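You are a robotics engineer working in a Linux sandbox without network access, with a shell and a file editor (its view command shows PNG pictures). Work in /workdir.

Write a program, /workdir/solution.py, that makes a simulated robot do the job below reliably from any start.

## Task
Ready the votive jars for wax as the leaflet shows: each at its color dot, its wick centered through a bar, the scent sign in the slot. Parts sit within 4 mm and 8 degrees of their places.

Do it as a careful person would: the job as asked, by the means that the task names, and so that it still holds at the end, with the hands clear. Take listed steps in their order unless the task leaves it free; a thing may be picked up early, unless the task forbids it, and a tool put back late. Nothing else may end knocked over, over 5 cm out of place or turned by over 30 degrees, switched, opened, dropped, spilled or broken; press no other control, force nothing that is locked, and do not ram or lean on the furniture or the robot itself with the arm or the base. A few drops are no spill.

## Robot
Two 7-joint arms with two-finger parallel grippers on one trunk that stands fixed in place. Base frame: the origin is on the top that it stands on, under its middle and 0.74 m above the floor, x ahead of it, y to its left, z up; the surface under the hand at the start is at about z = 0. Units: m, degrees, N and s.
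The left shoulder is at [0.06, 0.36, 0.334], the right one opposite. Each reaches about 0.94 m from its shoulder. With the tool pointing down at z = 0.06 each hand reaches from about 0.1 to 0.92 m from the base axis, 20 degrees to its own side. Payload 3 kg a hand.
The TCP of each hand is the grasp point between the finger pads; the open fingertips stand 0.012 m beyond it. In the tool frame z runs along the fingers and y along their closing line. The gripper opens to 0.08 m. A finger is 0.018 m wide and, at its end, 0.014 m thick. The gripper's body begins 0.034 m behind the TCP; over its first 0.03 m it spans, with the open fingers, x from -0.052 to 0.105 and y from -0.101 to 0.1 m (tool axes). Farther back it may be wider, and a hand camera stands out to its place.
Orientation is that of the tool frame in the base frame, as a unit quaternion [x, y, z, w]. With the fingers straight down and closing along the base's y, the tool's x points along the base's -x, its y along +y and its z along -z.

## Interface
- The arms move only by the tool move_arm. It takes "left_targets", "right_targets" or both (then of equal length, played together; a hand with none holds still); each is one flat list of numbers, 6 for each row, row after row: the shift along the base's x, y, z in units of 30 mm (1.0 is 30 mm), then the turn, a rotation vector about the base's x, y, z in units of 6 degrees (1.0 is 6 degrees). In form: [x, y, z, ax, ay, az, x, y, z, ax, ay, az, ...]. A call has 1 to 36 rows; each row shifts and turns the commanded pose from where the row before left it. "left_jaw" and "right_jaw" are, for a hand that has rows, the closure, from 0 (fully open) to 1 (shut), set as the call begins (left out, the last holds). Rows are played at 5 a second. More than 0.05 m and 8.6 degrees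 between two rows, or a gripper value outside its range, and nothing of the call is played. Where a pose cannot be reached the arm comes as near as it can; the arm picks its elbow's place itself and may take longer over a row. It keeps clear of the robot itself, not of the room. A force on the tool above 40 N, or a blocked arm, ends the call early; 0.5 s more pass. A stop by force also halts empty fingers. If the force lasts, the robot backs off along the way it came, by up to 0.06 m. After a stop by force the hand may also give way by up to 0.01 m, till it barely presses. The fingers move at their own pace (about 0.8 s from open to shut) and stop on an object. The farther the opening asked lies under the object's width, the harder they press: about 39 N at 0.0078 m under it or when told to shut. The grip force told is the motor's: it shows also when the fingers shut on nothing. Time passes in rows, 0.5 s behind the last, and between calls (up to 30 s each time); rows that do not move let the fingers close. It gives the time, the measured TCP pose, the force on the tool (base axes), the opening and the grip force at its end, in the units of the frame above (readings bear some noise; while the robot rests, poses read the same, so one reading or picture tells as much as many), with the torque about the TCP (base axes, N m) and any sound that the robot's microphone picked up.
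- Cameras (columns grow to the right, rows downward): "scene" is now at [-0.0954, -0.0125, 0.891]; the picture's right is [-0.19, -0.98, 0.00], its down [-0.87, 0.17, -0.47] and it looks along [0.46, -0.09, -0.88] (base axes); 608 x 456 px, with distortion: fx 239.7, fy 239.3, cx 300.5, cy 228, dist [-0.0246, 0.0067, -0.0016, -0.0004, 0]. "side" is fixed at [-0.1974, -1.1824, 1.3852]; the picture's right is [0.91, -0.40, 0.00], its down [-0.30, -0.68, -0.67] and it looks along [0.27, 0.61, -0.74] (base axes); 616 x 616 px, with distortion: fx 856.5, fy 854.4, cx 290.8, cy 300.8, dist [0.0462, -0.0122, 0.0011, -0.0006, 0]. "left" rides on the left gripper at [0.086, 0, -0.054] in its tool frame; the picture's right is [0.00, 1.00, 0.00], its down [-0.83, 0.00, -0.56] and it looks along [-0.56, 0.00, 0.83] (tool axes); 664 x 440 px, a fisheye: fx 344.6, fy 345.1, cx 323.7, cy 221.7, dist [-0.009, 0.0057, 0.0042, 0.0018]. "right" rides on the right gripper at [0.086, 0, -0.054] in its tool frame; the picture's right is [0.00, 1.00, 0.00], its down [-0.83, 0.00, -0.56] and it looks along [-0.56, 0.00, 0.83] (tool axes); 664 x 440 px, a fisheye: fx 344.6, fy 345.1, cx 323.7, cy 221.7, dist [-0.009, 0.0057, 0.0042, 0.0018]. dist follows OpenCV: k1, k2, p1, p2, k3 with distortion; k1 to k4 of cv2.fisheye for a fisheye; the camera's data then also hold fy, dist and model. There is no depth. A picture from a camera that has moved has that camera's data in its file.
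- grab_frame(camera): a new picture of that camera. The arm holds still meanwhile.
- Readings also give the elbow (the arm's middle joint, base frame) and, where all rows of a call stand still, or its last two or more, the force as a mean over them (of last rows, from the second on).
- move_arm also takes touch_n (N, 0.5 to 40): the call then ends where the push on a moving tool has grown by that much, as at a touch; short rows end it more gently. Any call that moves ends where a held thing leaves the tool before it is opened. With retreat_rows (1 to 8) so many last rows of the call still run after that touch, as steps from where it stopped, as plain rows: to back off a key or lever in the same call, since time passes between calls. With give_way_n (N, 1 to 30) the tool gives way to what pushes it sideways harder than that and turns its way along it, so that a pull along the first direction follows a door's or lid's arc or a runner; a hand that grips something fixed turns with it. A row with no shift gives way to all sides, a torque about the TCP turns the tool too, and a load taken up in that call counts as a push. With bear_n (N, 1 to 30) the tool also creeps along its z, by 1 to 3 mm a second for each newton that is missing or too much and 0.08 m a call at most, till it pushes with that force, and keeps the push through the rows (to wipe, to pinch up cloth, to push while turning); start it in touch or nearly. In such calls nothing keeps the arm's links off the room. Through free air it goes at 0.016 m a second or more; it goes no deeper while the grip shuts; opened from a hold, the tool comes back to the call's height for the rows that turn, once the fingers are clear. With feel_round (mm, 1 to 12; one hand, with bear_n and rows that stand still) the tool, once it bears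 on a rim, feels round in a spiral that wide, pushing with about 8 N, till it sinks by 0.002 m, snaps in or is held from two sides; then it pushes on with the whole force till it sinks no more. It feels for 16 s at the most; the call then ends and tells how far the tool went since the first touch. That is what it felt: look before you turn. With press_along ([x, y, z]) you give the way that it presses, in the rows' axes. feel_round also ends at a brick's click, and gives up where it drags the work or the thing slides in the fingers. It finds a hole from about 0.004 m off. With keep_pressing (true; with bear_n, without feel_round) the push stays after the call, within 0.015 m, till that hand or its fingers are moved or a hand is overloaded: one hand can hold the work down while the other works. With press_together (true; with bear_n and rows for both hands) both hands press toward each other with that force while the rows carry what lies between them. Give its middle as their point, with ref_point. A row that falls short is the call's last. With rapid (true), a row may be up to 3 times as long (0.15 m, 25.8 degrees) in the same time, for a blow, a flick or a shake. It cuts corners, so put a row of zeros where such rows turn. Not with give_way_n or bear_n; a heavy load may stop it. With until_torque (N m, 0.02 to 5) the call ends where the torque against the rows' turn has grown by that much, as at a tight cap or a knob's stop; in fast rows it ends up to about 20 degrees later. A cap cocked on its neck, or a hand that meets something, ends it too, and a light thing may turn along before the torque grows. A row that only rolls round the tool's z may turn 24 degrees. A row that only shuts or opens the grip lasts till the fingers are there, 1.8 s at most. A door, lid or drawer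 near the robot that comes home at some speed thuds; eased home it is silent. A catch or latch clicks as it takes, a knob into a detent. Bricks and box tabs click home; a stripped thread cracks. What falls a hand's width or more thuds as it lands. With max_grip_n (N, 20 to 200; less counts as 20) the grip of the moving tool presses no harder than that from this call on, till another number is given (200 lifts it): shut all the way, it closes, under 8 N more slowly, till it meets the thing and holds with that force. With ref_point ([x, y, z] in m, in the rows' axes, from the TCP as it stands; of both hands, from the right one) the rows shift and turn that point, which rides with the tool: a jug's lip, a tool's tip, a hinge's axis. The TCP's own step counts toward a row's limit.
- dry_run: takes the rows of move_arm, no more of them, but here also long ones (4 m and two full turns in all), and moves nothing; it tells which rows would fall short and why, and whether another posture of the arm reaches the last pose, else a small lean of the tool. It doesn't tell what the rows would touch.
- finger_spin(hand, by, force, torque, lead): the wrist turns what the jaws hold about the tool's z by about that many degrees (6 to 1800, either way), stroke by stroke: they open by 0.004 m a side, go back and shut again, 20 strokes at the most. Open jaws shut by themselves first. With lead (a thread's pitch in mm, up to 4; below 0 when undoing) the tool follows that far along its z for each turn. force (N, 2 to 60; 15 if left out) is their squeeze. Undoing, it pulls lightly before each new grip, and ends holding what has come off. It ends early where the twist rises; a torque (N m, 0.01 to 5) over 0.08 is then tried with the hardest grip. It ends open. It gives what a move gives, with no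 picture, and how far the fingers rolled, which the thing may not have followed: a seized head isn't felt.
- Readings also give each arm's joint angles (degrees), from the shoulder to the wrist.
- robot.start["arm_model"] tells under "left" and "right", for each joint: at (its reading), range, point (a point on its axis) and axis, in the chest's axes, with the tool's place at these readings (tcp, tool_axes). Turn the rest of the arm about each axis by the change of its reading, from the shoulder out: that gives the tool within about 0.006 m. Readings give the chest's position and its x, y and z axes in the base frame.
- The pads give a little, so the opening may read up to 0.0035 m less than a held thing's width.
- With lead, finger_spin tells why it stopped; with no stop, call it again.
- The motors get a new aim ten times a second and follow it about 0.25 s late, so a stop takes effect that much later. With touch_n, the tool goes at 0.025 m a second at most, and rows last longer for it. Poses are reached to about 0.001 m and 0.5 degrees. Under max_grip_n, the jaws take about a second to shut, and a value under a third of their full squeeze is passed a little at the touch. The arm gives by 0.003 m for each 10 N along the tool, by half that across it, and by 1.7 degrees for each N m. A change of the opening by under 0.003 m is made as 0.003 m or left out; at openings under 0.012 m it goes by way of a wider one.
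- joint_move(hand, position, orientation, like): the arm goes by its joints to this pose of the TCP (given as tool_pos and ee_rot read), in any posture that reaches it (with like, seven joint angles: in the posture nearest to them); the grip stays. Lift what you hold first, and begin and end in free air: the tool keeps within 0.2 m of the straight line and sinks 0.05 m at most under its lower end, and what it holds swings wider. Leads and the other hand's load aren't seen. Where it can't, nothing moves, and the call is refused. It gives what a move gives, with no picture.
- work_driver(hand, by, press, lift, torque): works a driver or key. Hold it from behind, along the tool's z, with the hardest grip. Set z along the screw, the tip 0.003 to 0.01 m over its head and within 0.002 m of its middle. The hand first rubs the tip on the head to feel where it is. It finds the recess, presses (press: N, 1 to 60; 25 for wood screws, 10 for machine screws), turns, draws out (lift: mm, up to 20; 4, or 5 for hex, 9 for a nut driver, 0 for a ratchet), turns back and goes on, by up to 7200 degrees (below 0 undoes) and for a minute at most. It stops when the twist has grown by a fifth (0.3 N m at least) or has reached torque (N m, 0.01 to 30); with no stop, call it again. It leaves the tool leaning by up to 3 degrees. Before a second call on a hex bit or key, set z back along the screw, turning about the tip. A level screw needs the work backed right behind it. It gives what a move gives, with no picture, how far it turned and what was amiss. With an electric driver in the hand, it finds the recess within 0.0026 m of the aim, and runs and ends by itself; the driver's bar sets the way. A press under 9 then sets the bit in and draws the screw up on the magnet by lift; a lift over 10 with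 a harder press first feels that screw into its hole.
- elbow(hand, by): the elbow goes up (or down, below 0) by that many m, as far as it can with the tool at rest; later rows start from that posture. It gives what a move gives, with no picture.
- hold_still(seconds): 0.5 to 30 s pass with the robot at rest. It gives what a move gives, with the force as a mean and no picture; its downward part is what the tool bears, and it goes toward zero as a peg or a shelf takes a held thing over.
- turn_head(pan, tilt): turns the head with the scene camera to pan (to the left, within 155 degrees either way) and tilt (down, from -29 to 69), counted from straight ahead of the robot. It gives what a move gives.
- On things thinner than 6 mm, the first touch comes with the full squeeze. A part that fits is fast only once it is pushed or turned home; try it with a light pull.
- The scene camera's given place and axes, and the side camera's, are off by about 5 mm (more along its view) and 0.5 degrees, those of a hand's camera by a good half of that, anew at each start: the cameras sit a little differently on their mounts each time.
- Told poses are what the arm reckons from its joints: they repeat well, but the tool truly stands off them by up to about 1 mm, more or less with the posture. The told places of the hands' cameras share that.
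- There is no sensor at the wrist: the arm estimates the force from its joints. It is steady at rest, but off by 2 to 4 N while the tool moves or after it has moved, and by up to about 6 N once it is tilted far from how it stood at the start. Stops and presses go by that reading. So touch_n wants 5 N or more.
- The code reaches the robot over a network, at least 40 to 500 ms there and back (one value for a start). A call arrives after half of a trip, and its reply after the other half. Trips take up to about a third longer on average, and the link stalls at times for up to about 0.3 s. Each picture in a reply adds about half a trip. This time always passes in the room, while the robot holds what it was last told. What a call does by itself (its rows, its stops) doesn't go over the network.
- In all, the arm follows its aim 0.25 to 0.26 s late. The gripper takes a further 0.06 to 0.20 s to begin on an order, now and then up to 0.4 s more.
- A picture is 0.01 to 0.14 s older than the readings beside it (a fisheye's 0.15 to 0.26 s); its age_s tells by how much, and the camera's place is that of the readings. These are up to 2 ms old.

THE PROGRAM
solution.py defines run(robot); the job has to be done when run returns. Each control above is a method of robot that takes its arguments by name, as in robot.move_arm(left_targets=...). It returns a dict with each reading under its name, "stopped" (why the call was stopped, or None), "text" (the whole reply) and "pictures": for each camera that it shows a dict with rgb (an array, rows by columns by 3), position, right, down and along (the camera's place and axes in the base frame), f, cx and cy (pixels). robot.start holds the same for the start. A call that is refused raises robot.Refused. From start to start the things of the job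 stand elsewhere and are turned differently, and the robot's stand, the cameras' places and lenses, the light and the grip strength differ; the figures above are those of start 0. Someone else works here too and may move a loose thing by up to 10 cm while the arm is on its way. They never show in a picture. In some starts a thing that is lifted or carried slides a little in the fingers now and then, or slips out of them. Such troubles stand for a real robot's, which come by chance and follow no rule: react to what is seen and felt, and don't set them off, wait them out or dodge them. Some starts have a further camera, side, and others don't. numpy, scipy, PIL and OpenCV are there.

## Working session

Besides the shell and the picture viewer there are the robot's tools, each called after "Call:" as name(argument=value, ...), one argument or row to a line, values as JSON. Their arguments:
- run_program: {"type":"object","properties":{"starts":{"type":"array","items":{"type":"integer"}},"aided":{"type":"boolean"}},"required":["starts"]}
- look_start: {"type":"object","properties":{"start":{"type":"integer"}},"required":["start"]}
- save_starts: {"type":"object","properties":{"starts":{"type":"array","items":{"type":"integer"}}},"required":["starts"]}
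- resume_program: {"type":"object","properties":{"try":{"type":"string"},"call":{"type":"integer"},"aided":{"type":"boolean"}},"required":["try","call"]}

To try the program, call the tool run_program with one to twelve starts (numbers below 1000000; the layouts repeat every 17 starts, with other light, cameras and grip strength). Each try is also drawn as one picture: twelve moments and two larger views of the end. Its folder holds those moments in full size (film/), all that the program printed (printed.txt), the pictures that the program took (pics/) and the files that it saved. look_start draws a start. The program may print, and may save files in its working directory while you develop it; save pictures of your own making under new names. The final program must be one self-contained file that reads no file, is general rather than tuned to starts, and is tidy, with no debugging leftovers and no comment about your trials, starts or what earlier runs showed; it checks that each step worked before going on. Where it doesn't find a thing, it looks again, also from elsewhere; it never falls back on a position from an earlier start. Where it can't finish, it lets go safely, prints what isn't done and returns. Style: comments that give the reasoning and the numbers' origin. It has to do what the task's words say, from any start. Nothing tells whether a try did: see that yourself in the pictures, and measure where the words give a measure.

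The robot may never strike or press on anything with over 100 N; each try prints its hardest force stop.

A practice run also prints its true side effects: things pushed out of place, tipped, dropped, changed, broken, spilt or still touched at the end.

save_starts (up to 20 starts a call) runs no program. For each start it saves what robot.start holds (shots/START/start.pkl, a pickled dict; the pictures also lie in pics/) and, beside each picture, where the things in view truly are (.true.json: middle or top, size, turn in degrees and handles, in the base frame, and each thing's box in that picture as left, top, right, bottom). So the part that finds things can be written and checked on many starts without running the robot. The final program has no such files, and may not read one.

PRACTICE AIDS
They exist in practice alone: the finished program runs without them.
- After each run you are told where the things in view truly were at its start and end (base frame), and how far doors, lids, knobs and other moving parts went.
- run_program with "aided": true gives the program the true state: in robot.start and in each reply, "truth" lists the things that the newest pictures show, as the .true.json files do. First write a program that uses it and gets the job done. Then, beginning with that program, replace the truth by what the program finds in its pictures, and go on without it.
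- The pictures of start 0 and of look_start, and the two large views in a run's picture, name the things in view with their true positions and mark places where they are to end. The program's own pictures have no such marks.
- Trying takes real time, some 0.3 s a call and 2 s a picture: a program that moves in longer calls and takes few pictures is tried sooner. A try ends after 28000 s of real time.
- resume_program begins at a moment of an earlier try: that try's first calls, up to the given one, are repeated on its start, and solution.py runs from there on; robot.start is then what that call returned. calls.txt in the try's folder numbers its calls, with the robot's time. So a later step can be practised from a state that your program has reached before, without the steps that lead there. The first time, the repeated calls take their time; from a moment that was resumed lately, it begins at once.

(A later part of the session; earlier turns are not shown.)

```bash
cd /workdir; cat src/60_bench.py
```

```text
# ----------------------------------------------------------------------------
# The bench: what is known about the things, and looking for them
# ----------------------------------------------------------------------------

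class Thing:
    def __init__(self, shape, pose):
        self.shape, self.pose = shape, pose
        self.is_vouched = False     # seen just now from several sides
        self.is_doubtful = False    # it may have fallen, so it isn't sure which way up it is

    def solids(self, pad=0.0):
        return placed(self.shape.solids, self.pose, pad)

    @property
    def middle(self):
        return apply(self.pose, self.shape.middle)

    @property
    def points(self):
        return apply(self.pose, self.shape.outline[:, POINT])


# A pose of an arm's tool for looking at something, and the direction of that look.
Viewpoint = collections.namedtuple("Viewpoint", "merit arm pose ray")

STOCK = {**dict.fromkeys(JARS.values(), 1), BLOCK: 1, SIGN: 1, BAR: 3, WICK: 3}
TABLE = box((-2, 2), (-2, 2), (-1, 0))
# Where things may be that have not been seen. The leaflet is 0.27 m high.
ANY_PART = box((-2, 2), (-2, 2), (-1, PARTS_HEIGHT))
ANY_LEAFLET = box((0.42, 2), (-2, 2), (-1, 0.28))
# The tray is screwed to the table, so the room is told from it: the wall, and a shelf on that.
BACK_WALL = [box((0.42, 2), (-2, 2), (-1, 2)), box((0.27, 2), (-2, 2), (0.76, 2))]
# The leaflet and the supplies stand behind the parts. One that isn't found keeps its side shut.
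PROPS = {LEAFLET: box((0.1, 0.45), (-0.4, 0.4), (0, 0.28)),
         WAX_BOX: box((0.26, 0.45), (0.3, 0.9), (0, 0.15)),
         TIN: box((0.29, 0.45), (-0.9, -0.3), (0, 0.12))}


class Bench:
    def __init__(self, robot):
        self.robot, self.readings = robot, robot.start
        self.arms = [Arm(self, hand) for hand in HANDS]
        self.things, self.unseen = [], []
        self.tray, self.lost, self.ever_lost, self.shut_off = None, [], set(), []
        self.known_ys = [y for arm in self.arms for y in (arm.pose[1, 3], arm.model.shoulder[1])]

    def other(self, arm):
        return self.arms[1 - self.arms.index(arm)]

    def all(self, shape):
        return [thing for thing in self.things if thing.shape is shape]

    @contextlib.contextmanager
    def imagining(self, things):
        """For planning ahead: as if these were the things on the table."""
        real, self.things = self.things, things
        try:
            yield
        finally:
            self.things = real

    def solids(self, but=(), pad=0.0):
        return [solid for thing in self.things if thing not in but for solid in thing.solids(pad)]

    def surroundings(self, but=()):
        """Everything but the arms. The room beside the table is unknown, so the arms keep
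        within a hand's width and a bit of where things or the robot are known to stand."""
        sides = [box((-2, 2), (max(self.known_ys) + 0.21, 3), (-1, 2)),
                 box((-2, 2), (-3, min(self.known_ys) - 0.24), (-1, 2))]
        wall = placed(BACK_WALL, self.tray.pose if self.tray else shift(0.3))
        return ([TABLE] + wall + sides + self.unseen + self.shut_off
                + placed(HEAD_POST, np.eye(4), 0.008) + self.solids(but))

    def obstacles(self, arm, but=(), parked=False):
        """What an arm has to keep clear of, with the other arm as it stands or parked."""
        other = self.other(arm)
        links = other.parked_solids if parked else other.own_solids()
        return (self.surroundings([*but, arm.load]) + placed(links, np.eye(4), 0.012)
                + placed(other.model.pedestal, np.eye(4), 0.005))

    def look_from(self, arm, pose):
        """A view from that pose of the tool or a little above, or None where there is no way."""
        self.other(arm).park()
        for rise in (0, 0.06):
            with contextlib.suppress(NoWay):
                arm.travel(shift(z=rise) @ pose, 0.0)
                return arm.look()
        return None

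    def overview(self, arm, offset=0.0):
        """From 0.44 m a picture spans the table's middle, or one side's back, far or near part."""
        side = arm.model.shoulder[1]
        places = ((0.34, 0, 34), (0.34, 1.3 * side, -16), (0.36, 1.15 * side, 14), (0.33, side, 42))
        poses = [arm.pose_to_see((x, y - np.sign(side) * offset, 0.44), 0, 0, pitch)
                 for x, y, pitch in places]
        views = [self.look_from(arm, pose) for pose in poses]
        return [view for view in views if view]

    def clear_the_view(self):
        """Both hands go straight up, then to their parking places, the outer one first."""
        for arm in self.arms:
            arm.slide(shift(z=max(0, 0.32 - arm.pose[2, 3])) @ arm.pose)
        arms = sorted(self.arms, key=lambda arm: -abs(arm.pose[1, 3]))
        try:
            arms[0].park()
        except NoWay:
            arms.reverse()
            arms[0].park()
        arms[1].park()

    def find_tray(self, arm, views):
        for offset in (0.1, -0.1, None):
            fits = [fit for view in views for fit in search(TRAY, [view], [])]
            if fits or offset is None:
                break
            views = self.overview(arm, offset)
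        if not fits:
            raise Trouble("the tray was not found")
        self.tray = Thing(TRAY, max(fits, key=evidence).pose)
        self.things.append(self.tray)

    def calibrate(self, arm, views):
        """Finds how the camera truly sits on its hand, from views of the tray from all round."""
        middle = apply(self.tray.pose, (0, 0, TRAY_TOP))
        reach, inward = heading(middle - arm.model.shoulder), -np.sign(arm.model.shoulder[1])
        close = [self.look_from(arm, arm.pose_to_see(middle, 0.27, reach + inward * yaw, pitch))
                 for yaw, pitch in ((-60, 30), (0, 0), (60, 30), (120, 20))]
        views = views + [view for view in close if view]
        fit = fit_outline(TRAY, self.tray.pose, views, [], np.array([.01, .01, .0003, .05, .05, 3]),
                          reaches=(10, 7, 4, 3, 2, 2), camera=arm.camera)
        if fit.sharp < 0.7:
            raise Trouble(f"the {arm.hand} camera's views of the tray do not agree")
        self.tray.pose = shift(*fit.pose[:2, 3]) @ turn("z", heading(fit.pose[:3, 0]))
        return views

    def find_leaflet(self, views):
        """It stands behind the tray and faces the robot."""
        poses = np.array([self.tray.pose @ shift(x, y) @ turn("z", yaw)
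                          for x in np.arange(0.08, 0.3, 0.015) for y in np.arange(-0.24, 0.25, 0.03)
                          for yaw in range(-32, 33, 4)])
        patches = [Patches(view, LEAFLET.colour, self.solids()) for view in views]
        best = poses[np.argsort(-colour_scores(LEAFLET, poses, patches, 0.01))[:6]]
        slack = flat_slack(LEAFLET, best[0], 0.012, 3)
        fit = fit_outline(LEAFLET, climb(LEAFLET, best, patches, slack), views,
                          self.solids(), slack)
        if is_sure(fit):
            self.things.append(Thing(LEAFLET, fit.pose))
        return is_sure(fit)

    def find_supplies(self, views):
        for shape in (WAX_BOX, TIN):
            zone = PROPS[shape].at(self.tray.pose)
            fits = search(shape, views, self.solids(),
                          area=lambda points: zone.distance(points) < 0.1)
            self.things += [Thing(shape, fit.pose) for fit in fits]
        self.shut_off = [zone.at(self.tray.pose) for shape, zone in PROPS.items()
                         if not self.all(shape)]

    def find_sign_in_block(self, views):
        for block in self.all(BLOCK):
            pose = block.pose @ shift(z=SIGN_IN_BLOCK)
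            fit = fit_outline(SIGN, pose, views, self.solids(), np.array([1e-3] * 3 + [1, 1, 1]))
            if fit.sharp > 0.4 and fit.colour > 0.1:
                return [fit]
        return []

    def missing(self):
        return {shape: count - len(self.all(shape)) for shape, count in STOCK.items()
                if len(self.all(shape)) < count}

    def add(self, shape, fits, views):
        for fit in fits:
            pose = fit.pose
            if shape is SIGN:
                pose = SIGN.nearest(sprig_up(pose, views, self.solids()), SIGN_FACING)
            self.things.append(Thing(shape, pose))
            self.things[-1].is_doubtful = shape in self.ever_lost or pose[2, 2] < 0.95
            self.known_ys += [pose[1, 3]] if shape.grips else []
            note('found', self.things[-1], fit)

    def add_missing(self, views, near=None):
        """Looks for what is missing on the table and, near a point, in any attitude."""
        for shape, count in self.missing().items():
            fits = self.find_sign_in_block(views) if shape is SIGN else []
            fits = fits or search(shape, views, self.solids() + self.shut_off, count)
            poor = [fit for fit in fits if fit.sharp < 0.8 and near is not None]
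            self.add(shape, [fit for fit in fits if fit.sharp >= 0.8 or near is None], views)
            if near is not None and shape in self.missing():
                # It may lie on the tray, or in or behind a jar.
                masks = self.solids([self.tray, *self.jars()])
                walls = [solid for jar in self.jars() for solid in placed(JAR_WALL, jar.pose)]
                fallen = search_anyhow(shape, views, [TABLE, *masks, *walls, *self.tray.solids()],
                                       masks, near)
                self.add(shape, sorted(poor + fallen, key=evidence)[-1:], views)

    def survey(self):
        """Finds the tray and all that stands round it; returns the tray's pose and the views."""
        self.things, self.tray, self.unseen = [], None, [ANY_PART, ANY_LEAFLET]
        self.clear_the_view()
        views, close = [], []
        for arm in self.arms[::-1]:
            own = self.overview(arm)
            if not self.tray:
                self.find_tray(arm, own)
            views += own
            if not self.all(LEAFLET) and self.find_leaflet(views):
                self.unseen = [ANY_PART]
            close += self.calibrate(arm, own)[len(own):]
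        for leaflet in self.all(LEAFLET):
            leaflet.pose = fit_outline(LEAFLET, leaflet.pose, views + close, self.tray.solids(),
                                       flat_slack(LEAFLET, leaflet.pose, 0.01, 2)).pose
        self.find_supplies(views)
        self.add_missing(views)
        self.unseen = []
        return self.tray.pose, views + close

    def screens_of(self, thing):
        """What can hide a thing. One that is in a jar shows through the jar's mouth."""
        middles = np.array([solid.pose[:3, 3] for solid in thing.solids()])
        around = [jar for jar in self.jars()
                  if jar is not thing and jar.solids()[0].distance(middles).min() < 0]
        return self.solids([thing] + around) + [
            solid for jar in around for solid in placed(JAR_WALL, jar.pose)]

    def viewpoints(self, thing):
        """Poses of the arms from which a thing would show, with the other arm parked."""
        points, result = apply(thing.pose, thing.shape.outline[::3, POINT]), []
        screens = self.screens_of(thing) + HEAD_POST
        screens += [solid for arm in self.arms for solid in arm.model.pedestal]
        for arm in self.arms:
            reach = heading(thing.middle - arm.model.shoulder)
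            poses = np.array([arm.pose_to_see(thing.middle, distance, reach + yaw, pitch)
                              for distance in (0.24, 0.3, 0.37) for pitch in (-20, 0, 20, 40)
                              for yaw in range(-150, 151, 25)])
            ease, gaps = arm.judge(poses, HAND_BODY + fingers(0), self.obstacles(arm, parked=True))
            for index in np.flatnonzero((gaps > 0.02) & (ease > 0.2)):
                eye = (poses[index] @ arm.mount)[:3, 3]
                share = 1 - hidden_from(eye, points, screens).mean()
                merit = share - norm(eye - thing.middle) - 0.2 * (1 - ease[index])
                result.append(Viewpoint(merit, arm, poses[index], unit(thing.middle - eye)))
        return result

    def views_of(self, thing, count):
        """Views of a thing, or of where it was, from directions far apart."""
        viewpoints, views = self.viewpoints(thing), []

        def merit(point):
            angles = [angle_between(point.ray, thing.middle - view.pose[:3, 3]) for view in views]
            effort = apart(point.pose, point.arm.pose)[0] + (not self.other(point.arm).is_parked)
            return point.merit + min(angles + [50]) / 60 - 0.3 * effort

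        for _ in range(count):
            tries = (self.look_from(point.arm, point.pose)
                     for point in sorted(viewpoints, key=merit, reverse=True)[:6])
            views += list(itertools.islice(filter(None, tries), 1))
        return views

    def refit(self, thing, views):
        """Fits a thing anew where it should be, and keeps the pose if the fit is sure."""
        shape, pose, solids = thing.shape, thing.pose, self.screens_of(thing)
        # What a view leaves open, such as a thin thing's distance, stays as it was known.
        fit = fit_outline(shape, pose, views, solids, flat_slack(shape, pose, 0.0015, 1.5),
                          reaches=(6, 4, 3, 2))
        note('', first := fit) if 0 else (first := fit)
        if fit.sharp < 0.85:
            moved_fit = follow(shape, pose, views, solids, flat_slack(shape, pose, 0.005, 5))
            moved_fit = settled(shape, likeliest(fit, moved_fit), views, solids)
            fit = moved_fit if quality(moved_fit) > 0.95 else fit
        if is_sure(fit):
            thing.pose = shape.nearest(fit.pose, pose)
        note('refit', thing, first, '' if fit is first else fit, '' if is_sure(fit) else 'GONE' if is_gone(fit) else 'UNSURE')
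        return fit

    def lose(self, thing):
        self.things.remove(thing)
        self.lost.append(thing)
        self.ever_lost.add(thing.shape)

    def check(self, things, views, strict=False):
        """Refits the things that the views should show; tells whether none of them is lost.

        A thing is lost if it is plainly gone. With strict, any doubt is enough, unless
        it has just been seen from several sides.
        """
        count = len(self.lost)
        for thing in things:
            near = [view for view in views if norm(thing.middle - view.pose[:3, 3]) < 0.45]
            shows = near and rate(thing.shape, thing.pose, near, self.screens_of(thing)).points > 20
            must_show = strict and not thing.is_vouched
            if shows or must_show:
                fit = self.refit(thing, near or views)
                if not is_sure(fit) and (must_show or is_gone(fit)):
                    self.lose(thing)
        return len(self.lost) == count

    def parts(self):
        return [thing for thing in self.things if thing.shape.grips]

    def jars(self):
        return [thing for thing in self.things if thing.shape in JARS.values()]

    def is_over_tray(self, point):
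        return self.tray.solids()[0].distance(np.r_[point[:2], TRAY_TOP / 2]) < 0

    def on_table(self):
        return [thing for thing in self.parts() if not self.is_over_tray(thing.middle)]

    def tray_shift(self, view):
        """How the tray stands in a close view, against where the survey has it."""
        fit = fit_outline(TRAY, self.tray.pose, [view], self.solids([self.tray]),
                          np.array([0.001, 0.001, 0.0005, 0.05, 0.05, 0.1]))
        note('tray', fit, np.round((fit.pose - self.tray.pose)[:3, 3] * 1000, 1))
        is_clear = fit.sharp > 0.6 and fit.points > 25
        return fit.pose @ inverse(self.tray.pose) if is_clear else np.eye(4)

    def look_round(self, thing):
        """Looks from four sides at a thing or its last place, for all that may have moved."""
        views = self.views_of(thing, 4)
        if not views:
            return
        self.check([other for other in self.parts() if norm(other.middle - thing.middle) < 0.2],
                   views)
        for each in list(self.lost):
            if each.shape in self.missing() and is_sure(self.refit(each, views)):
                each.is_vouched = True
                self.lost.remove(each)
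                self.things.append(each)
        self.add_missing(views, thing.middle)

    def find_lost(self):
        """Looks for missing parts round where they were, then on the tray, then all over."""
        for arm in self.arms:
            arm.rise_clear()
        self.unseen = [ANY_PART]
        while self.lost:
            thing = self.lost[0]
            if thing.shape in self.missing():
                self.look_round(thing)
            self.lost = [each for each in self.lost if each is not thing]
        for offset in (0.12, None, -0.08, 0):
            if self.missing() and offset is None:
                self.look_round(self.tray)
            elif self.missing():
                self.add_missing([view for arm in self.arms for view in self.overview(arm, offset)])
        self.unseen = []
```

```bash
cd /workdir; cat src/70_handling.py
```

```text
# ----------------------------------------------------------------------------
# Taking a thing and putting it down
# ----------------------------------------------------------------------------

RUN_UP = 0.008          # how far behind a thing the fingers come down to push it
FINGER_ROOM = 0.009     # the least by which open fingers are wider than the thing
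# Where a thing is tried, in mm from its place along its own x and y, till it goes in.
TRIES = ((0, 0), (0, 0), (2, 0), (-2, 0), (0, 1.5), (0, -1.5))
# The slot is 1 mm wider than the sign, which is no more than the arm's scatter. So each try
# of the sign is a series of light dips, this many mm to its side.
DIPS = (0, 0.4, -0.4, 0.8, -0.8, 1.2, -1.2, 1.6, -1.6)
SEATED = 0.006          # after a touch the hand gives way by up to 4 mm; a rim is 10 mm higher

# A move of a thing to a goal: the arm, its tool's pose where it takes the thing, and the width
# held. With no width, the shut fingers push the thing along the table.
Plan = collections.namedtuple("Plan", "cost thing goal arm pick width")


def free_height(shape, pose, obstacles):
    """How far above a pose a thing is 0.01 m clear of all that it stands in or beside."""
    heights = np.arange(0.01, 0.13, 0.002)
    gaps = clearance(np.array([shift(z=height) @ pose for height in heights]), shape.solids,
                     obstacles, 0.012)
    return heights[gaps < 0.0095].max(initial=0.008) + 0.002


def widest_opening(pose, width, obstacles):
    """Fingers that open wider forgive more, as far as there is room."""
    poses = np.array([pose @ shift(z=-HOVER * share) for share in (0, 0.3, 0.6, 1)])
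    tightest = clearance(poses, fingers(width + FINGER_ROOM), obstacles, 0.004).min()
    for room in (0.022, 0.015):
        if clearance(poses, fingers(width + room), obstacles, 0.004).min() > tightest - 0.0005:
            return width + room
    return width + FINGER_ROOM


def grip_costs(arm, shape, pose, obstacles, wanted=True):
    """For each wanted grip and each spin of a thing at a pose: the cost and the tool's pose."""
    poses = pose @ shape.spins @ np.array([grip.pose for grip in shape.grips])[:, None]
    widths = np.array([grip.width for grip in shape.grips])
    costs = np.full(poses.shape[:2], np.inf)
    rise = free_height(shape, pose, obstacles)
    for width in np.unique(widths):
        index = (widths == width) & wanted
        costs[index] = arm.grade(poses[index].reshape(-1, 4, 4), width + FINGER_ROOM, obstacles,
                                 rise).reshape(-1, len(shape.spins))
    # Other things being equal, the camera stays toward the shoulder, with the wrist unwound.
    outward = unit((pose[:3, 3] - arm.model.shoulder) * (1, 1, 0))
    return costs + 0.1 * (1 + poses[:, :, :3, 0] @ outward), poses


def between_pads(held, grip):
    """A thing's pose in the tool frame once the pads have squared and centred it."""
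    pitch = heading((held[:3, :3] @ grip[:3, :3])[[2, 0], 2])
    return shift(*apply(held, grip[:3, 3]) * (1, 0, 1)) @ turn("y", pitch) @ inverse(grip)


def pushing_poses(thing, direction):
    """The tool's poses behind a flat thing: square to it, the shut fingers 2 mm off the table."""
    poses = tool_poses([(*thing.middle[:2], 0.002, heading(direction) + yaw, pitch, 0)
                        for yaw in range(0, 360, 90) for pitch in (0, -25, 25, -50, 50)])
    tips = apply(poses, np.concatenate([solid.pose[:3, 3] + solid.samples @ solid.pose[:3, :3].T
                                        for solid in fingers(0)[:2]])) - poses[:, None, :3, 3]
    back = ((thing.middle - thing.points) @ direction).max() + (tips @ direction).max(1) + RUN_UP
    poses[:, :3, 3] -= np.outer(back, direction) + np.outer(tips[:, :, 2].min(1), UP)
    return poses


def way_down(rise):
    """A thing's poses, from its place, on the way down from just above the entry."""
    # The joints' friction sets the tool aside by up to 1 mm, alike all the way down.
    # So each short stretch measures it, and the next one makes up for it.
    # The last ones are for a thing that sits higher in the fingers than it seemed.
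    return [shift(z=height) for height in (rise - 0.004, rise - 0.007, -0.002, -0.007, -0.02)]


def way_into_slot(end, lean):
    """The sign's poses on its way into a slot that has no chamfer and 1 mm to spare at each end.

    Leaning, it has the corner under the fingers go in first, well inside the slot, while the
    other stays 1.5 mm or more over the rim. The first is pushed to the slot's end, and from
    0.5 mm short of that the other is sure to fit.
    """
    corner, rim = shift(end * SIGN_LENGTH / 2), TRAY_TOP - SLOT_FLOOR
    dipped = rim - np.clip(SIGN_LENGTH * math.sin(math.radians(lean)) - 0.0015, 0.004, 0.007)
    inside, pushed, home = (-0.003, 0.003, 0.0025) if lean else (0, 0, 0)
    steps = ((inside, rim + 0.007, lean), (inside, rim + 0.004, lean), (inside, dipped, lean),
             (pushed, dipped, lean), (home, rim - 0.008, 0), (home, -0.007, 0))
    return np.array([shift(end * along, 0, height) @ corner @ turn("y", end * angle)
                     @ inverse(corner) for along, height, angle in steps])


class Handler:
    def __init__(self, bench):
        self.bench = bench
        self.failed_picks = []

    def plans(self, things, goals, crowd=()):
        """The ways to move one of these things of a kind to one of the goals, best first.

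        The crowd are further solids that may stand round when the thing is taken.
        """
        bench, shape, plans = self.bench, things[0].shape, []
        own_costs = np.array([grip.cost for grip in shape.grips])
        for arm in bench.arms:
            picks = {thing: grip_costs(arm, shape, thing.pose,
                                       [*bench.obstacles(arm, [thing], parked=True), *crowd])
                     for thing in things}
            wanted = np.any([np.isfinite(costs) for costs, _ in picks.values()], (0, 2))
            obstacles = bench.obstacles(arm, things, parked=True)
            # Changing arms takes time, since the other one has to make way.
            extra = own_costs + (0 if bench.other(arm).is_parked else 0.4)
            for goal in goals if wanted.any() else []:
                placing, _ = grip_costs(arm, shape, goal, obstacles, wanted)
                placing = np.min([np.roll(placing, -spin, 1) + cost
                                  for spin, cost in enumerate(shape.spin_costs)], 0)
                for thing, (picking, poses) in picks.items():
                    costs = extra[:, None] + picking + placing + self.mistrust(poses)
                    plans += [Plan(costs[i].min(), thing, goal, arm, poses[i, costs[i].argmin()],
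                                   shape.grips[i].width)
                              for i in np.argsort(costs.min(1))[:2] if np.isfinite(costs[i].min())]
        return sorted(plans, key=lambda plan: plan.cost)

    def mistrust(self, poses):
        """What has just gone wrong is tried again only when there is little else."""
        return sum(1.5 * (norm((poses - pick)[..., :3, 3]) < 0.02)
                   * (np.abs(poses - pick)[..., :3, :3].max((-1, -2)) < 0.4)
                   for pick in self.failed_picks)

    def taking_cost(self, thing):
        return min(grip_costs(arm, thing.shape, thing.pose,
                              self.bench.obstacles(arm, [thing], parked=True))[0].min()
                   for arm in self.bench.arms)

    def ways_to_push(self, thing):
        """Pushes of a thing that lies on the table, toward a place where a hand can take it."""
        bench, shape, plans = self.bench, thing.shape, []
        heights = thing.points[:, 2]
        if shape not in (BAR, SIGN) or heights.min() > 0.004 or heights.max() > 0.04:
            return []
        lengths = np.array([0, 0.015, 0.03, 0.05, 0.07, 0.09, 0.115, 0.14, 0.17, 0.2])
        with bench.imagining([each for each in bench.things if each is not thing]):
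            for side in range(0, 360, 90):
                direction = turn("z", heading(thing.pose[:3, 0]) + side)[:3, 0]
                way = np.array([shift(*length * direction) for length in lengths])
                gaps = clearance(way @ thing.pose, shape.solids, bench.surroundings()[1:], 0.005)
                way = way[np.minimum.accumulate(gaps) > gaps[0] - 0.001]
                onward = [self.taking_cost(Thing(shape, step @ thing.pose)) + 10 * length
                          for step, length in zip(way, lengths)]
                last, poses = np.argmin(onward), pushing_poses(thing, direction)
                for arm in bench.arms if last else []:
                    obstacles = bench.obstacles(arm, parked=True)
                    costs = np.maximum.accumulate([arm.grade(step @ poses, 0, obstacles, 0)
                                                   for step in way[:last + 1]])
                    costs += onward[last] + np.abs(poses[:, 2, 0]) + self.mistrust(poses)
                    # Where the hand can't go all the way in one posture, it goes a part.
                    plans += [Plan(costs[end].min() + 30 * (lengths[last] - lengths[end]), thing,
                                   way[end] @ thing.pose, arm, poses[costs[end].argmin()], 0)
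                              for end in range(1, last + 1) if np.isfinite(costs[end].min())]
        return sorted(plans, key=lambda plan: plan.cost)

    def table_goals(self, thing, rests, avoid=()):
        """Poses of a thing at the roomiest places on the table, near ones preferred."""
        bench, goals = self.bench, []
        grid = np.array([(x, y, 0.02) for x in np.arange(0.14, 0.6, 0.02)
                         for y in np.arange(min(bench.known_ys), max(bench.known_ys), 0.02)])
        solids = bench.surroundings([thing])[1:] + [
            solid for arm in bench.arms for solid in arm.model.pedestal]
        room = np.min([solid.distance(grid) for solid in solids], 0)
        merit = np.minimum(room, 0.13) - 0.1 * norm(grid - thing.middle)
        merit[(room < 0.065) | (norm(grid - thing.middle) < 0.04)] = -np.inf
        for other in avoid:
            merit[norm(grid - other.middle) < 0.2] = -np.inf
        for _ in range(6):
            if np.isinf(merit.max()):
                break
            spot = grid[merit.argmax()]
            merit[norm(grid - spot) < 0.09] = -np.inf
            for rest in rests:
                centred = shift(*-apply(rest.pose, thing.shape.middle)[:2]) @ rest.pose
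                goals += [shift(*spot[:2]) @ turn("z", yaw) @ centred
                          for yaw in range(0, rest.period or 1, 45)]
        return goals

    def move(self, plans):
        """Carries out the first of the plans for which the arm has a way."""
        for plan in plans[:8]:
            note('plan', plan.thing.shape.name, round(plan.cost, 2), plan.arm.hand, states_of(plan.pick)[0], '->', plan.goal[:3, 3])
            self.failed_picks.append(plan.pick)
            try:
                taken = self.take(plan) if plan.width else self.push(plan)
            except NoWay as e:
                note('noway', e)
                continue
            if taken:
                self.put(plan.arm, plan.goal)
                self.failed_picks.pop()
            return
        raise Trouble("no arm has a way to take the next part")

    def push(self, plan):
        bench, arm, thing = self.bench, plan.arm, plan.thing
        planned, way = thing.pose, (plan.goal - thing.pose)[:3, 3]
        bench.other(arm).park()
        arm.travel(plan.pick @ shift(z=-HOVER), 0.0)
        if not (bench.check([thing], [arm.look()], strict=True)
                and thing.shape.error(thing.pose, planned)[0] < 0.004):
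            return
        arm.slide(plan.pick, 0.006, touch_n=TOUCH)
        if apart(arm.pose, plan.pick)[0] < 0.003:
            arm.slide(shift(*way + RUN_UP * unit(way)) @ plan.pick, 0.005, touch_n=TOUCH)
            thing.pose, thing.is_vouched = plan.goal, False
        arm.slide(arm.pose @ shift(z=-HOVER), 0.012)
        bench.check([thing], [arm.look()], strict=True)

    def take(self, plan):
        """Takes the thing up. Returns False if it was not as the plan has it."""
        bench, arm, thing = self.bench, plan.arm, plan.thing
        shape, planned = thing.shape, thing.pose
        grip = inverse(planned) @ plan.pick
        bench.other(arm).park()
        obstacles = bench.obstacles(arm, [thing])
        rise = free_height(shape, planned, obstacles)
        arm.travel(plan.pick @ shift(z=-HOVER), widest_opening(plan.pick, plan.width, obstacles))
        if not arm.reaches(np.array([plan.pick, shift(z=rise) @ plan.pick])):
            raise NoWay(f"the {arm.hand} arm would fall short of the {shape.name}")
        for back in (HOVER, 0):
            view = arm.look()
            others = [other for other in bench.on_table() if back and other is not thing]
            seen = [bench.check([thing], [view], strict=back > 0), bench.check(others, [view])]
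            distance, angle = shape.error(thing.pose, planned)
            if not all(seen) or distance > 0.006 or angle > 8:
                return False
            pick = shape.nearest(thing.pose, planned) @ grip
            if apart(arm.pose, pick @ shift(z=-back))[0] > 0.002:
                arm.slide(pick @ shift(z=-back))
            if back:
                arm.way_out = arm.pose
                if arm.slide(pick, 0.006, touch_n=TOUCH) and apart(arm.pose, pick)[0] > 0.005:
                    bench.lose(thing)
                    raise Trouble(f"the fingers met something on their way to the {shape.name}")
        # Bar and sign may be held far off their middles; glass and wax get the lightest grip.
        arm.set_fingers(0, max_grip_n=200 if shape in (BAR, SIGN) else 20)
        arm.load, arm.width, arm.source = thing, plan.width, thing.pose
        for each in bench.things:
            each.is_vouched = False
        arm.grip = between_pads(inverse(arm.pose) @ shape.nearest(thing.pose, planned), grip)
        note('held', arm.grip @ grip, arm.opening)
        if not arm.holds():
            raise Trouble(f"the fingers shut to {1000 * arm.opening:.0f} mm on the {shape.name}")
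        arm.way_out = None
        arm.slide(shift(z=rise) @ arm.pose, 0.006)
        self.see_load(arm)
        return True

    def see_load(self, arm):
        """Looks how the thing sits in the fingers; returns the view and how far it has slid."""
        thing = arm.load
        if thing.shape is SIGN:
            # Right over a slot, the dark sign's end can't be told from the dark slot's.
            asides = arm.pose @ [shift(y=-0.009), shift(y=0.009)]
            _, gaps = arm.judge(asides, arm.carried(), self.bench.obstacles(arm))
            if gaps.max() > 0.002:
                arm.slide(asides[gaps.argmax()])
        view = arm.look()
        if not arm.holds():
            raise Trouble(f"the {thing.shape.name} slipped out of the fingers")
        expected = arm.pose @ arm.grip
        fit = fit_held(thing.shape, expected, arm.pose, view, self.bench.solids([thing]))
        thing.pose = thing.shape.nearest(fit.pose, expected)
        note('load', thing, fit, 'SLID' if thing.shape.error(thing.pose, expected)[0] > .002 else '', inverse(arm.pose) @ thing.pose @ inverse(arm.grip), round(arm.opening, 4))
        arm.grip = inverse(arm.pose) @ thing.pose
        return view, thing.shape.error(thing.pose, expected)

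    def bring_over(self, arm, goal):
        """Carries the load to just above the goal; returns the goal as turned, and the height."""
        shape = arm.load.shape
        obstacles = self.bench.obstacles(arm)
        rise = free_height(shape, goal, obstacles)
        poses = goal @ shape.spins @ inverse(arm.grip)
        costs = arm.grade(poses, arm.width + FINGER_ROOM, obstacles, rise, planning=False)
        costs += shape.spin_costs + [apart(pose, arm.pose)[1] / 300 for pose in poses]
        for index in np.argsort(costs)[:min(4, np.isfinite(costs).sum())]:
            with contextlib.suppress(NoWay):
                arm.travel(shift(z=rise) @ poses[index])
                return goal @ shape.spins[index], rise
        raise NoWay(f"the {shape.name} can't be brought to its place as it is held")

    def work_into_slot(self, arm, aim):
        to_tool = inverse(arm.grip)
        # Edge-on, a turn of several degrees in the fingers can escape the camera.
        for lean in (10, 7, 4, 0):
            track = aim @ way_into_slot(np.sign(to_tool[0, 3]) or 1, lean)
            ease, gaps = arm.judge(track[:-1] @ to_tool, HAND_BODY, self.bench.obstacles(arm))
            if gaps.min() > 0.001 and ease.min() > -0.1:
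                break
        note('lean', lean, ease.min(), gaps.min())
        for dip in DIPS:
            poses = track @ shift(y=dip / 1000) @ to_tool
            if arm.feel_down(poses[:3]):
                # A corner is in. The way goes on from where the slot's end stops it.
                arm.feel_down(poses[3:4])
                shortfall = (arm.pose - poses[3])[:3, 3] @ aim[:3, 0]
                note('shortfall', round(shortfall * 1000, 1))
                arm.feel_down(shift(*shortfall * aim[:3, 0]) @ poses[4:])
                return
            arm.slide(shift(z=0.005) @ arm.pose)
            if not arm.holds():
                return

    def lower(self, arm, aim, rise):
        """Lowers the load till it touches; returns by how much it stays above its aim."""
        arm.way_out = shift(z=rise) @ aim @ inverse(arm.grip)
        if arm.load.shape is SIGN and self.bench.is_over_tray(aim[:3, 3]):
            self.work_into_slot(arm, aim)
        else:
            arm.feel_down(way_down(rise) @ aim @ inverse(arm.grip))
        return (arm.pose @ arm.grip - aim)[2, 3]

    def put(self, arm, goal):
        bench, thing = self.bench, arm.load
        for offset in TRIES:
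            for _ in range(4):
                aim, rise = self.bring_over(arm, goal)
                view, (distance, angle) = self.see_load(arm)
                if distance < 0.003 and angle < 3:
                    break
            if bench.is_over_tray(aim[:3, 3]):
                aim = bench.tray_shift(view) @ aim
            short = self.lower(arm, aim @ shift(*0.001 * np.array(offset)), rise)
            # A wick or a bar can be caught only 35 mm or more up, so less than
            # that is a slide in the fingers, which the camera may miss.
            if short < (0.02 if thing.shape in (WICK, BAR) else SEATED) or not arm.holds():
                break
            arm.come_out()
        else:
            raise Trouble(f"the {thing.shape.name} stops {1000 * short:.0f} mm above its place")
        if short > 0.001 and arm.holds():
            arm.slide(shift(z=-min(short, 0.003)) @ arm.pose, 0.002)
        self.let_go(arm)
        thing.pose, view = aim, arm.look()
        bench.check([thing], [view], strict=True)
        bench.check([other for other in bench.parts() if other is not thing
                     and norm(other.middle - thing.middle) < 0.04], [view])

    def feel_mouth(self, jar):
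        """A glass jar looks much alike from both ends, so shut fingers feel which one is up."""
        bench = self.bench
        # The tips, 0.012 m beyond the TCP, go 0.01 m deep.
        poses = tool_poses([(*jar.middle + (JAR_HEIGHT / 2 + 0.002) * UP, yaw, 0, 0)
                            for yaw in range(0, 360, 15)])
        costs = [(cost, arm, pose) for arm in bench.arms for cost, pose in zip(
            arm.grade(poses, 0, bench.obstacles(arm, [jar], parked=True), 0), poses)]
        cost, arm, pose = min(costs, key=lambda each: each[0])
        if np.isinf(cost):
            return
        bench.other(arm).park()
        arm.travel(pose @ shift(z=-HOVER), 0.0)
        if bench.check([jar], [arm.look()], strict=True):
            arm.way_out = arm.pose
            is_open = arm.feel_down([shift(*(jar.middle - pose[:3, 3])[:2]) @ pose])
            arm.come_out()
            if is_open != (jar.pose[2, 2] > 0):
                jar.pose = jar.pose @ shift(z=JAR_HEIGHT) @ turn("y", 180)
            jar.is_doubtful = not is_open
            note('mouth', jar, is_open)

    def let_go(self, arm):
        thing, obstacles = arm.load, self.bench.obstacles(arm)
        thing.pose, arm.load = arm.pose @ arm.grip, None
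        arm.set_fingers(widest_opening(arm.pose, arm.width, obstacles))
        arm.way_out = arm.pose @ shift(z=-HOVER)
        arm.come_out()

    def set_down(self, arm):
        """Lowers what the fingers still hold onto whatever is below, and lets go."""
        thing = arm.load
        if not thing:
            return
        if arm.holds():
            arm.slide(shift(z=-arm.pose[2, 3]) @ arm.pose, 0.004, touch_n=TOUCH)
        self.let_go(arm)
        # It is sought below where it left the fingers.
        thing.pose = shift(z=-thing.pose[2, 3]) @ thing.pose
        self.bench.lose(thing)

    def empty_hand(self, arm):
        """Puts a load on a free place, else where it came from, else down where it is."""
        if arm.holds():
            arm.come_out()
            rests = sorted(arm.load.shape.rests, key=lambda rest: rest.steps)
            goals = [goal for rest in rests for goal in self.table_goals(arm.load, [rest])]
            for goal in goals + [arm.source]:
                with contextlib.suppress(NoWay):
                    self.put(arm, goal)
                    return
        self.set_down(arm)
```

```bash
cd /workdir; cat src/80_job.py; cat dev/e7.py dev/spy.py dev/sum.py
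```

```text
# ----------------------------------------------------------------------------
# The job
# ----------------------------------------------------------------------------

MOST_STEPS, MOST_TROUBLES = 40, 10      # ten steps and a last look do it when all goes well
RIGHTING = 4                            # a cost; an easy move costs under 1, a tight one about 3

STAGES = {**dict.fromkeys(JARS.values(), 0), WICK: 1, BAR: 2, SIGN: 3}     # the leaflet's order

Seat = collections.namedtuple("Seat", "name shape pose stage")


def seats_on(tray, views):
    """The leaflet's steps: jars at their dots, a wick in each, a bar over each, the sign."""
    ys = RECESS_SPACING * np.array([1, 0, -1])
    dots = apply(tray, [(DOT_X, y, TRAY_TOP) for y in ys])
    shown = [(view, view.project(dots)) for view in views]
    votes = {colour: sum(view.inside(pixels) * sample(view.maps[colour], pixels)
                         for view, pixels in shown) for colour in COLOURS}
    colours = max(itertools.permutations(COLOURS),
                  key=lambda order: sum(votes[colour][i] for i, colour in enumerate(order)))
    seats = []
    for colour, y in zip(colours, ys):
        jar = tray @ shift(0, y, RECESS_FLOOR)
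        seats += [Seat(f"{colour} jar at its dot", JARS[colour], jar, 0),
                  Seat(f"wick in the {colour} jar", WICK, jar @ shift(z=JAR_FLOOR), 1),
                  Seat(f"bar on the {colour} jar", BAR, jar @ shift(z=JAR_HEIGHT - BAR_NOTCH), 2)]
    slot = tray @ shift(SLOT_X, 0, SLOT_FLOOR) @ SIGN_FACING
    return sorted(seats + [Seat("sign in the slot", SIGN, slot, 3)], key=lambda seat: seat.stage)


class Job:
    def __init__(self, robot):
        self.bench = Bench(robot)
        self.handler = Handler(self.bench)
        self.seats, self.foreseen_things = [], []
        self.mishaps = (Trouble, robot.Refused)

    def occupant(self, seat):
        for thing in self.bench.all(seat.shape):
            distance, angle = seat.shape.error(thing.pose, seat.pose)
            if distance < 0.003 and angle < 6:
                return thing
        return None

    def open_seats(self):
        return [seat for seat in self.seats if not self.occupant(seat)]

    def loose(self, shape):
        seated = [self.occupant(seat) for seat in self.seats]
        return [thing for thing in self.bench.all(shape) if thing not in seated]

    def goals(self, shape):
        """The open seats for a shape or, while none is open, all of them."""
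        return ([seat.pose for seat in self.open_seats() if seat.shape is shape]
                or [seat.pose for seat in self.seats if seat.shape is shape])

    def ways_to_seat(self, things, crowd=()):
        """What has fallen over is better stood up first, to be taken anew with a surer grip."""
        shape = things[0].shape
        plans = [plan._replace(cost=plan.cost + RIGHTING * shape.rest_of(plan.thing.pose).steps)
                 for plan in self.handler.plans(things, self.goals(shape), crowd)]
        return sorted(plans, key=lambda plan: plan.cost)

    def ways_to_rest(self, thing, steps, avoid=()):
        """Moves to a free place on the table, to lie so many regrips from the usual way."""
        rests = [rest for rest in thing.shape.rests if rest.steps == steps]
        return self.handler.plans([thing], self.handler.table_goals(thing, rests, avoid))

    def later_cost(self, shape, pose):
        """What it will cost to seat a thing from a pose, if it is the last of its stage."""
        stage = STAGES[shape]
        gone = [seat.shape for seat in self.seats if seat.stage <= stage]
        things = [thing for thing in self.bench.things if thing.shape not in gone]
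        things += [Thing(seat.shape, seat.pose) for seat in self.seats if seat.stage < stage]
        crowd = [solid for seat in self.seats if seat.stage == stage
                 for solid in placed(seat.shape.solids, seat.pose)]
        with self.bench.imagining(things):
            plans = self.ways_to_seat([Thing(shape, pose)], crowd)
        return plans[0].cost if plans else np.inf

    def onward_cost(self, thing, pose):
        """What it will cost to go on with a thing that has been set aside to a pose."""
        shape, steps = thing.shape, thing.shape.rest_of(pose).steps
        with self.bench.imagining([each for each in self.bench.things if each is not thing]):
            plans = self.ways_to_rest(Thing(shape, pose), steps - 1) if steps else []
            return plans[0].cost + steps if plans else self.later_cost(shape, pose)

    def ways_aside(self, thing, avoid=()):
        """Moves to a free place on the table that bring a thing nearer to its seat."""
        for steps in range(thing.shape.rest_of(thing.pose).steps + 1):
            plans, onward = self.ways_to_rest(thing, steps, avoid), {}
            for plan in plans:
                # Planning onward is slow, so it ends once there are a few good places.
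                if id(plan.goal) not in onward and np.isfinite([*onward.values()]).sum() < 4:
                    onward[id(plan.goal)] = self.onward_cost(thing, plan.goal)
            plans = [plan._replace(cost=plan.cost + onward[id(plan.goal)]) for plan in plans
                     if np.isfinite(onward.get(id(plan.goal), np.inf))]
            if plans:
                return sorted(plans, key=lambda plan: plan.cost)
        return []

    def over(self, shape, pose):
        """The parts that a shape would meet on its way straight up from a pose."""
        poses = np.array([shift(z=height) @ pose for height in np.arange(0, 0.1, 0.008)])
        return [thing for thing in self.bench.parts()
                if clearance(poses, shape.solids, thing.solids(), 0.01).min() < 0.002]

    def in_the_way(self, seat):
        """The parts that are in or over a seat, apart from those that it rests on."""
        below = [self.occupant(other) for other in self.seats if other.stage < seat.stage]
        return [thing for thing in self.over(seat.shape, seat.pose) if thing not in below]

    def burden(self, thing):
        """The parts that are in or on a thing, and would come up with it."""
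        return [other for other in self.over(thing.shape, thing.pose)
                if STAGES[other.shape] > STAGES[thing.shape]
                and other.middle[2] > thing.middle[2] - 0.005]

    def hemming(self, thing):
        """As few parts as have to go before a hand can get at a thing; None if that won't do."""
        def is_free(gone):
            with self.bench.imagining([each for each in self.bench.things if each not in gone]):
                return (np.isfinite(self.handler.taking_cost(thing))
                        or self.handler.ways_to_push(thing))

        gone = [] if is_free([]) else [other for other in self.bench.parts() if other is not thing]
        if not is_free(gone):
            return None
        # What lies lowest in a stack is the most work to move, so it is the first to be spared.
        for other in sorted(gone, key=lambda other: (STAGES[other.shape],
                                                     -norm(other.middle - thing.middle))):
            fewer = [each for each in gone if each is not other]
            gone = fewer if is_free(fewer) else gone
        return gone + [each for other in gone + [thing] for each in self.burden(other)
                       if each is not thing]

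    def ways_to_free(self, thing):
        """Moves that set a thing aside, or push it out, or take away what hems it in."""
        hemming = self.hemming(thing)
        if hemming == []:
            return self.ways_aside(thing) or self.handler.ways_to_push(thing)
        tries = (self.ways_aside(other, [thing])
                 for other in hemming or [] if not self.burden(other))
        return next(filter(None, tries), [])

    def ways_ahead(self, stage):
        """What the hand could hardly get at beside the filled tray is moved while it can."""
        for shape in dict.fromkeys(seat.shape for seat in self.open_seats()):
            for thing in self.loose(shape):
                if thing in self.foreseen_things:
                    continue
                cost, is_due = self.later_cost(shape, thing.pose), STAGES[shape] == stage
                if cost > 3: note('later', thing.shape.name, thing.middle, round(cost, 2))
                if np.isinf(cost):
                    plans = (is_due and self.ways_to_fill([thing])) or self.ways_to_free(thing)
                else:
                    plans = [plan for plan in self.ways_aside(thing) if plan.cost < cost
                             ] if cost > 4.5 and not is_due else []
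                if plans:
                    return plans
                self.foreseen_things.append(thing)
        return []

    def ways_to_fill(self, things):
        """Moves of one of these things of a kind to a seat that nothing else is in the way of."""
        blockers = {id(seat.pose): self.in_the_way(seat) for seat in self.open_seats()
                    if seat.shape is things[0].shape}
        return [plan for plan in self.ways_to_seat(things)
                if set(blockers[id(plan.goal)]) <= {plan.thing} and not self.burden(plan.thing)]

    def next_plans(self):
        """The moves that may come next, best first."""
        stage = self.open_seats()[0].stage
        plans = self.ways_ahead(stage)
        if plans:
            return plans
        seats = [seat for seat in self.open_seats() if seat.stage == stage]
        kinds = [self.loose(shape) for shape in dict.fromkeys(seat.shape for seat in seats)]
        plans = [plan for things in kinds if things for plan in self.ways_to_fill(things)]
        if plans and min(plan.cost for plan in plans) > RIGHTING:
            plans += [plan for thing in itertools.chain(*kinds)
                      if thing.shape.rest_of(thing.pose).steps for plan in self.ways_aside(thing)]
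        # The topmost of what is in the way goes first.
        hindering = sorted((thing for seat in seats for thing in self.in_the_way(seat)),
                           key=lambda thing: -thing.middle[2])
        for thing in itertools.chain(hindering, *kinds):
            plans = plans or self.ways_to_free(thing)
        return sorted(plans, key=lambda plan: plan.cost)

    def inspect(self):
        """Looks at the finished tray from several sides; tells whether all is still in place."""
        bench = self.bench
        views = bench.views_of(self.occupant(self.seats[-1]), 3)
        is_seen = bool(views) and bench.check(bench.parts(), views, strict=True)
        return is_seen and not self.open_seats()

    def step(self):
        """Does the next thing that is needed; tells whether the job is done."""
        bench = self.bench
        if not self.seats:
            self.seats = seats_on(*bench.survey())
            if bench.missing():
                bench.find_lost()
        for arm in bench.arms:
            if arm.load:
                self.handler.empty_hand(arm)
        if bench.lost or any(not self.loose(seat.shape) for seat in self.open_seats()[:1]):
            bench.find_lost()
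        for jar in bench.jars():
            if jar.is_doubtful and abs(jar.pose[2, 2]) > 0.98:
                with contextlib.suppress(NoWay):
                    self.handler.feel_mouth(jar)
        if not self.open_seats():
            return self.inspect()
        plans = self.next_plans()
        if not plans:
            # What seems out of reach may have been seen wrongly, so it is looked for anew.
            seat = self.open_seats()[0]
            for thing in self.loose(seat.shape):
                bench.lose(thing)
            raise Trouble(f"no way was found to put the {seat.name}")
        self.handler.move(plans)
        return False

    def work(self):
        troubles = 0
        for _ in range(MOST_STEPS):
            try:
                if self.step():
                    return
            except self.mishaps as trouble:
                note('TROUBLE', trouble)
                troubles += 1
                if troubles > MOST_TROUBLES:
                    raise
                print(f"Trying again, since {trouble}.")
        raise Trouble("too many moves were needed")

    def stand_clear(self):
        """Empties the hands and takes them away from the work."""
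        for arm in sorted(self.bench.arms, key=lambda arm: arm.is_parked):
            try:
                if arm.load:
                    self.handler.empty_hand(arm)
            except self.mishaps:
                self.handler.set_down(arm)
            with contextlib.suppress(*self.mishaps):
                arm.rise_clear()
                arm.park()


def run(robot):
    job = Job(robot)
    try:
        job.work()
    except Exception as reason:     # whatever went wrong, the hands have to let go safely
        print(f"Giving up, since {reason}.")
    job.stand_clear()
    undone = [seat.name for seat in job.open_seats()] if job.seats else ["all of the job"]
    print(f"Not done: {', '.join(undone)}." if undone else "The jars are ready for wax.")
SPY=None; NOTES=[]
def fmt(x):
    if isinstance(x,Thing): return x.shape.name+' '+true_err(SPY.truth,x.shape,x.pose)
    if isinstance(x,Fit): return f's{x.sharp:.2f}c{x.colour:.2f}n{x.points}'
    if isinstance(x,np.ndarray) and x.shape==(4,4): return str(np.round(np.r_[x[:3,3]*1000,Rotation.from_matrix(x[:3,:3]).as_rotvec(degrees=True)],1))
    if isinstance(x,np.ndarray): return str(np.round(x,4))
    return str(x)
def note(*a):
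    NOTES.append(f"[{SPY.calls} p{len(SPY.log)-1} {SPY.last['clock']:.0f}s cpu{time.process_time():.0f}] "+' '.join(fmt(x) for x in a).replace('  ',' ').replace('  ',' '))
    SPY.tag=str(a[0])
def run(robot):
    global SPY,JOB
    np.set_printoptions(suppress=True,linewidth=200)
    SPY=Spy(robot); JOB=job=Job(SPY)
    try:
        try: job.work()
        except Trouble as e: note('TROUBLE final',e)
        note('END',[s.name for s in job.open_seats()])
        job.stand_clear()
    finally:
        open('notes.txt','w').write('\n'.join(NOTES)+'\n')
        pickle.dump(SPY.log,open('log.pkl','wb'))


import pickle, time
class Spy:
    def __init__(s, robot): s.r=robot; s.start=robot.start; s.log=[]; s.last=robot.start; s.truth=[]; s.tag=''; s.calls=0; s.held=None; s.Refused=robot.Refused
    def watch(s,h):
        arm=JOB.bench.arms[HANDS.index(h)]
        if not arm.load: s.held=None; return
        key=KEYS.get(arm.load.shape.name,arm.load.shape.name.split()[0]); T=[t for t in s.truth if key in t['name']]
        if not T: note('TRUE load not in view'); return
        t=min(T,key=lambda t:norm(arm.pose[:3,3]-t['centre'])); q=apply(inverse(arm.pose),np.array(t['centre']))
        if s.held is not None and norm(q-s.held)>0.0018: note('TRUE slide',key,np.round(arm.pose[:3,:3]@(q-s.held)*1000,1),'tilt',t['tilt'],'at',np.array(t['centre']))
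        s.held=q
    def __getattr__(s, name):
        f=getattr(s.r,name)
        def g(**kw):
            r=f(**kw); s.calls+=1
            if name=='grab_frame':
                s.truth=r.get('truth') or []
                s.log.append((s.tag,kw['camera'],r['pictures'][kw['camera']],dict({k:v for k,v in s.last.items() if k not in('pictures','text')},truth=s.truth)))
                s.watch(kw['camera'])
            elif name!='dry_run': s.last=r
            return r
        return g
KEYS={'wick':'tabbed','bar':'wick bar','sign':'scent sign','oil tin':'tin','wax box':'soy','sign block':'block'}
def true_err(truth,shape,pose):
    key=KEYS.get(shape.name,shape.name.split()[0]); T=[t for t in truth if key in t['name']]
    if not T: return '(no truth)'
    c=apply(pose,(0.0965,0,.133) if shape is LEAFLET else (0,0,0.007) if shape is BAR else shape.middle); t=min(T,key=lambda t:norm(c-t['centre']))
    return f"err{np.round((c-t['centre'])*1000,1)}"+('' if shape.is_round else f" y{wrap(heading(pose[:3,0])-t['yaw'],90):.1f}")+f" t{angle_between(pose[:3,2],UP):.0f}/{t['tilt']}"
# compact summary of run folders
import sys,re,glob
for d in sys.argv[1:]:
    for f in sorted(glob.glob(f'/workdir/runs/{d}*/notes.txt'),key=lambda f:int(re.search(r'start(\d+)',f).group(1))):
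        L=open(f).read().splitlines(); print('==',f.split('/')[-2],'plans',sum(' plan ' in l for l in L))
        for l in L:
            bad=any(k in l for k in ('TROUBLE','noway','UNSURE','END','TRUE')) or ('SLID' in l and 'load2' not in l)
            m=re.search(r'err\[([^\]]*)\]',l)
            if m and max(abs(float(x)) for x in m.group(1).split())>3: bad=True
            if bad: print('  ',re.sub(r' cpu\d+','',l)[:150])
```

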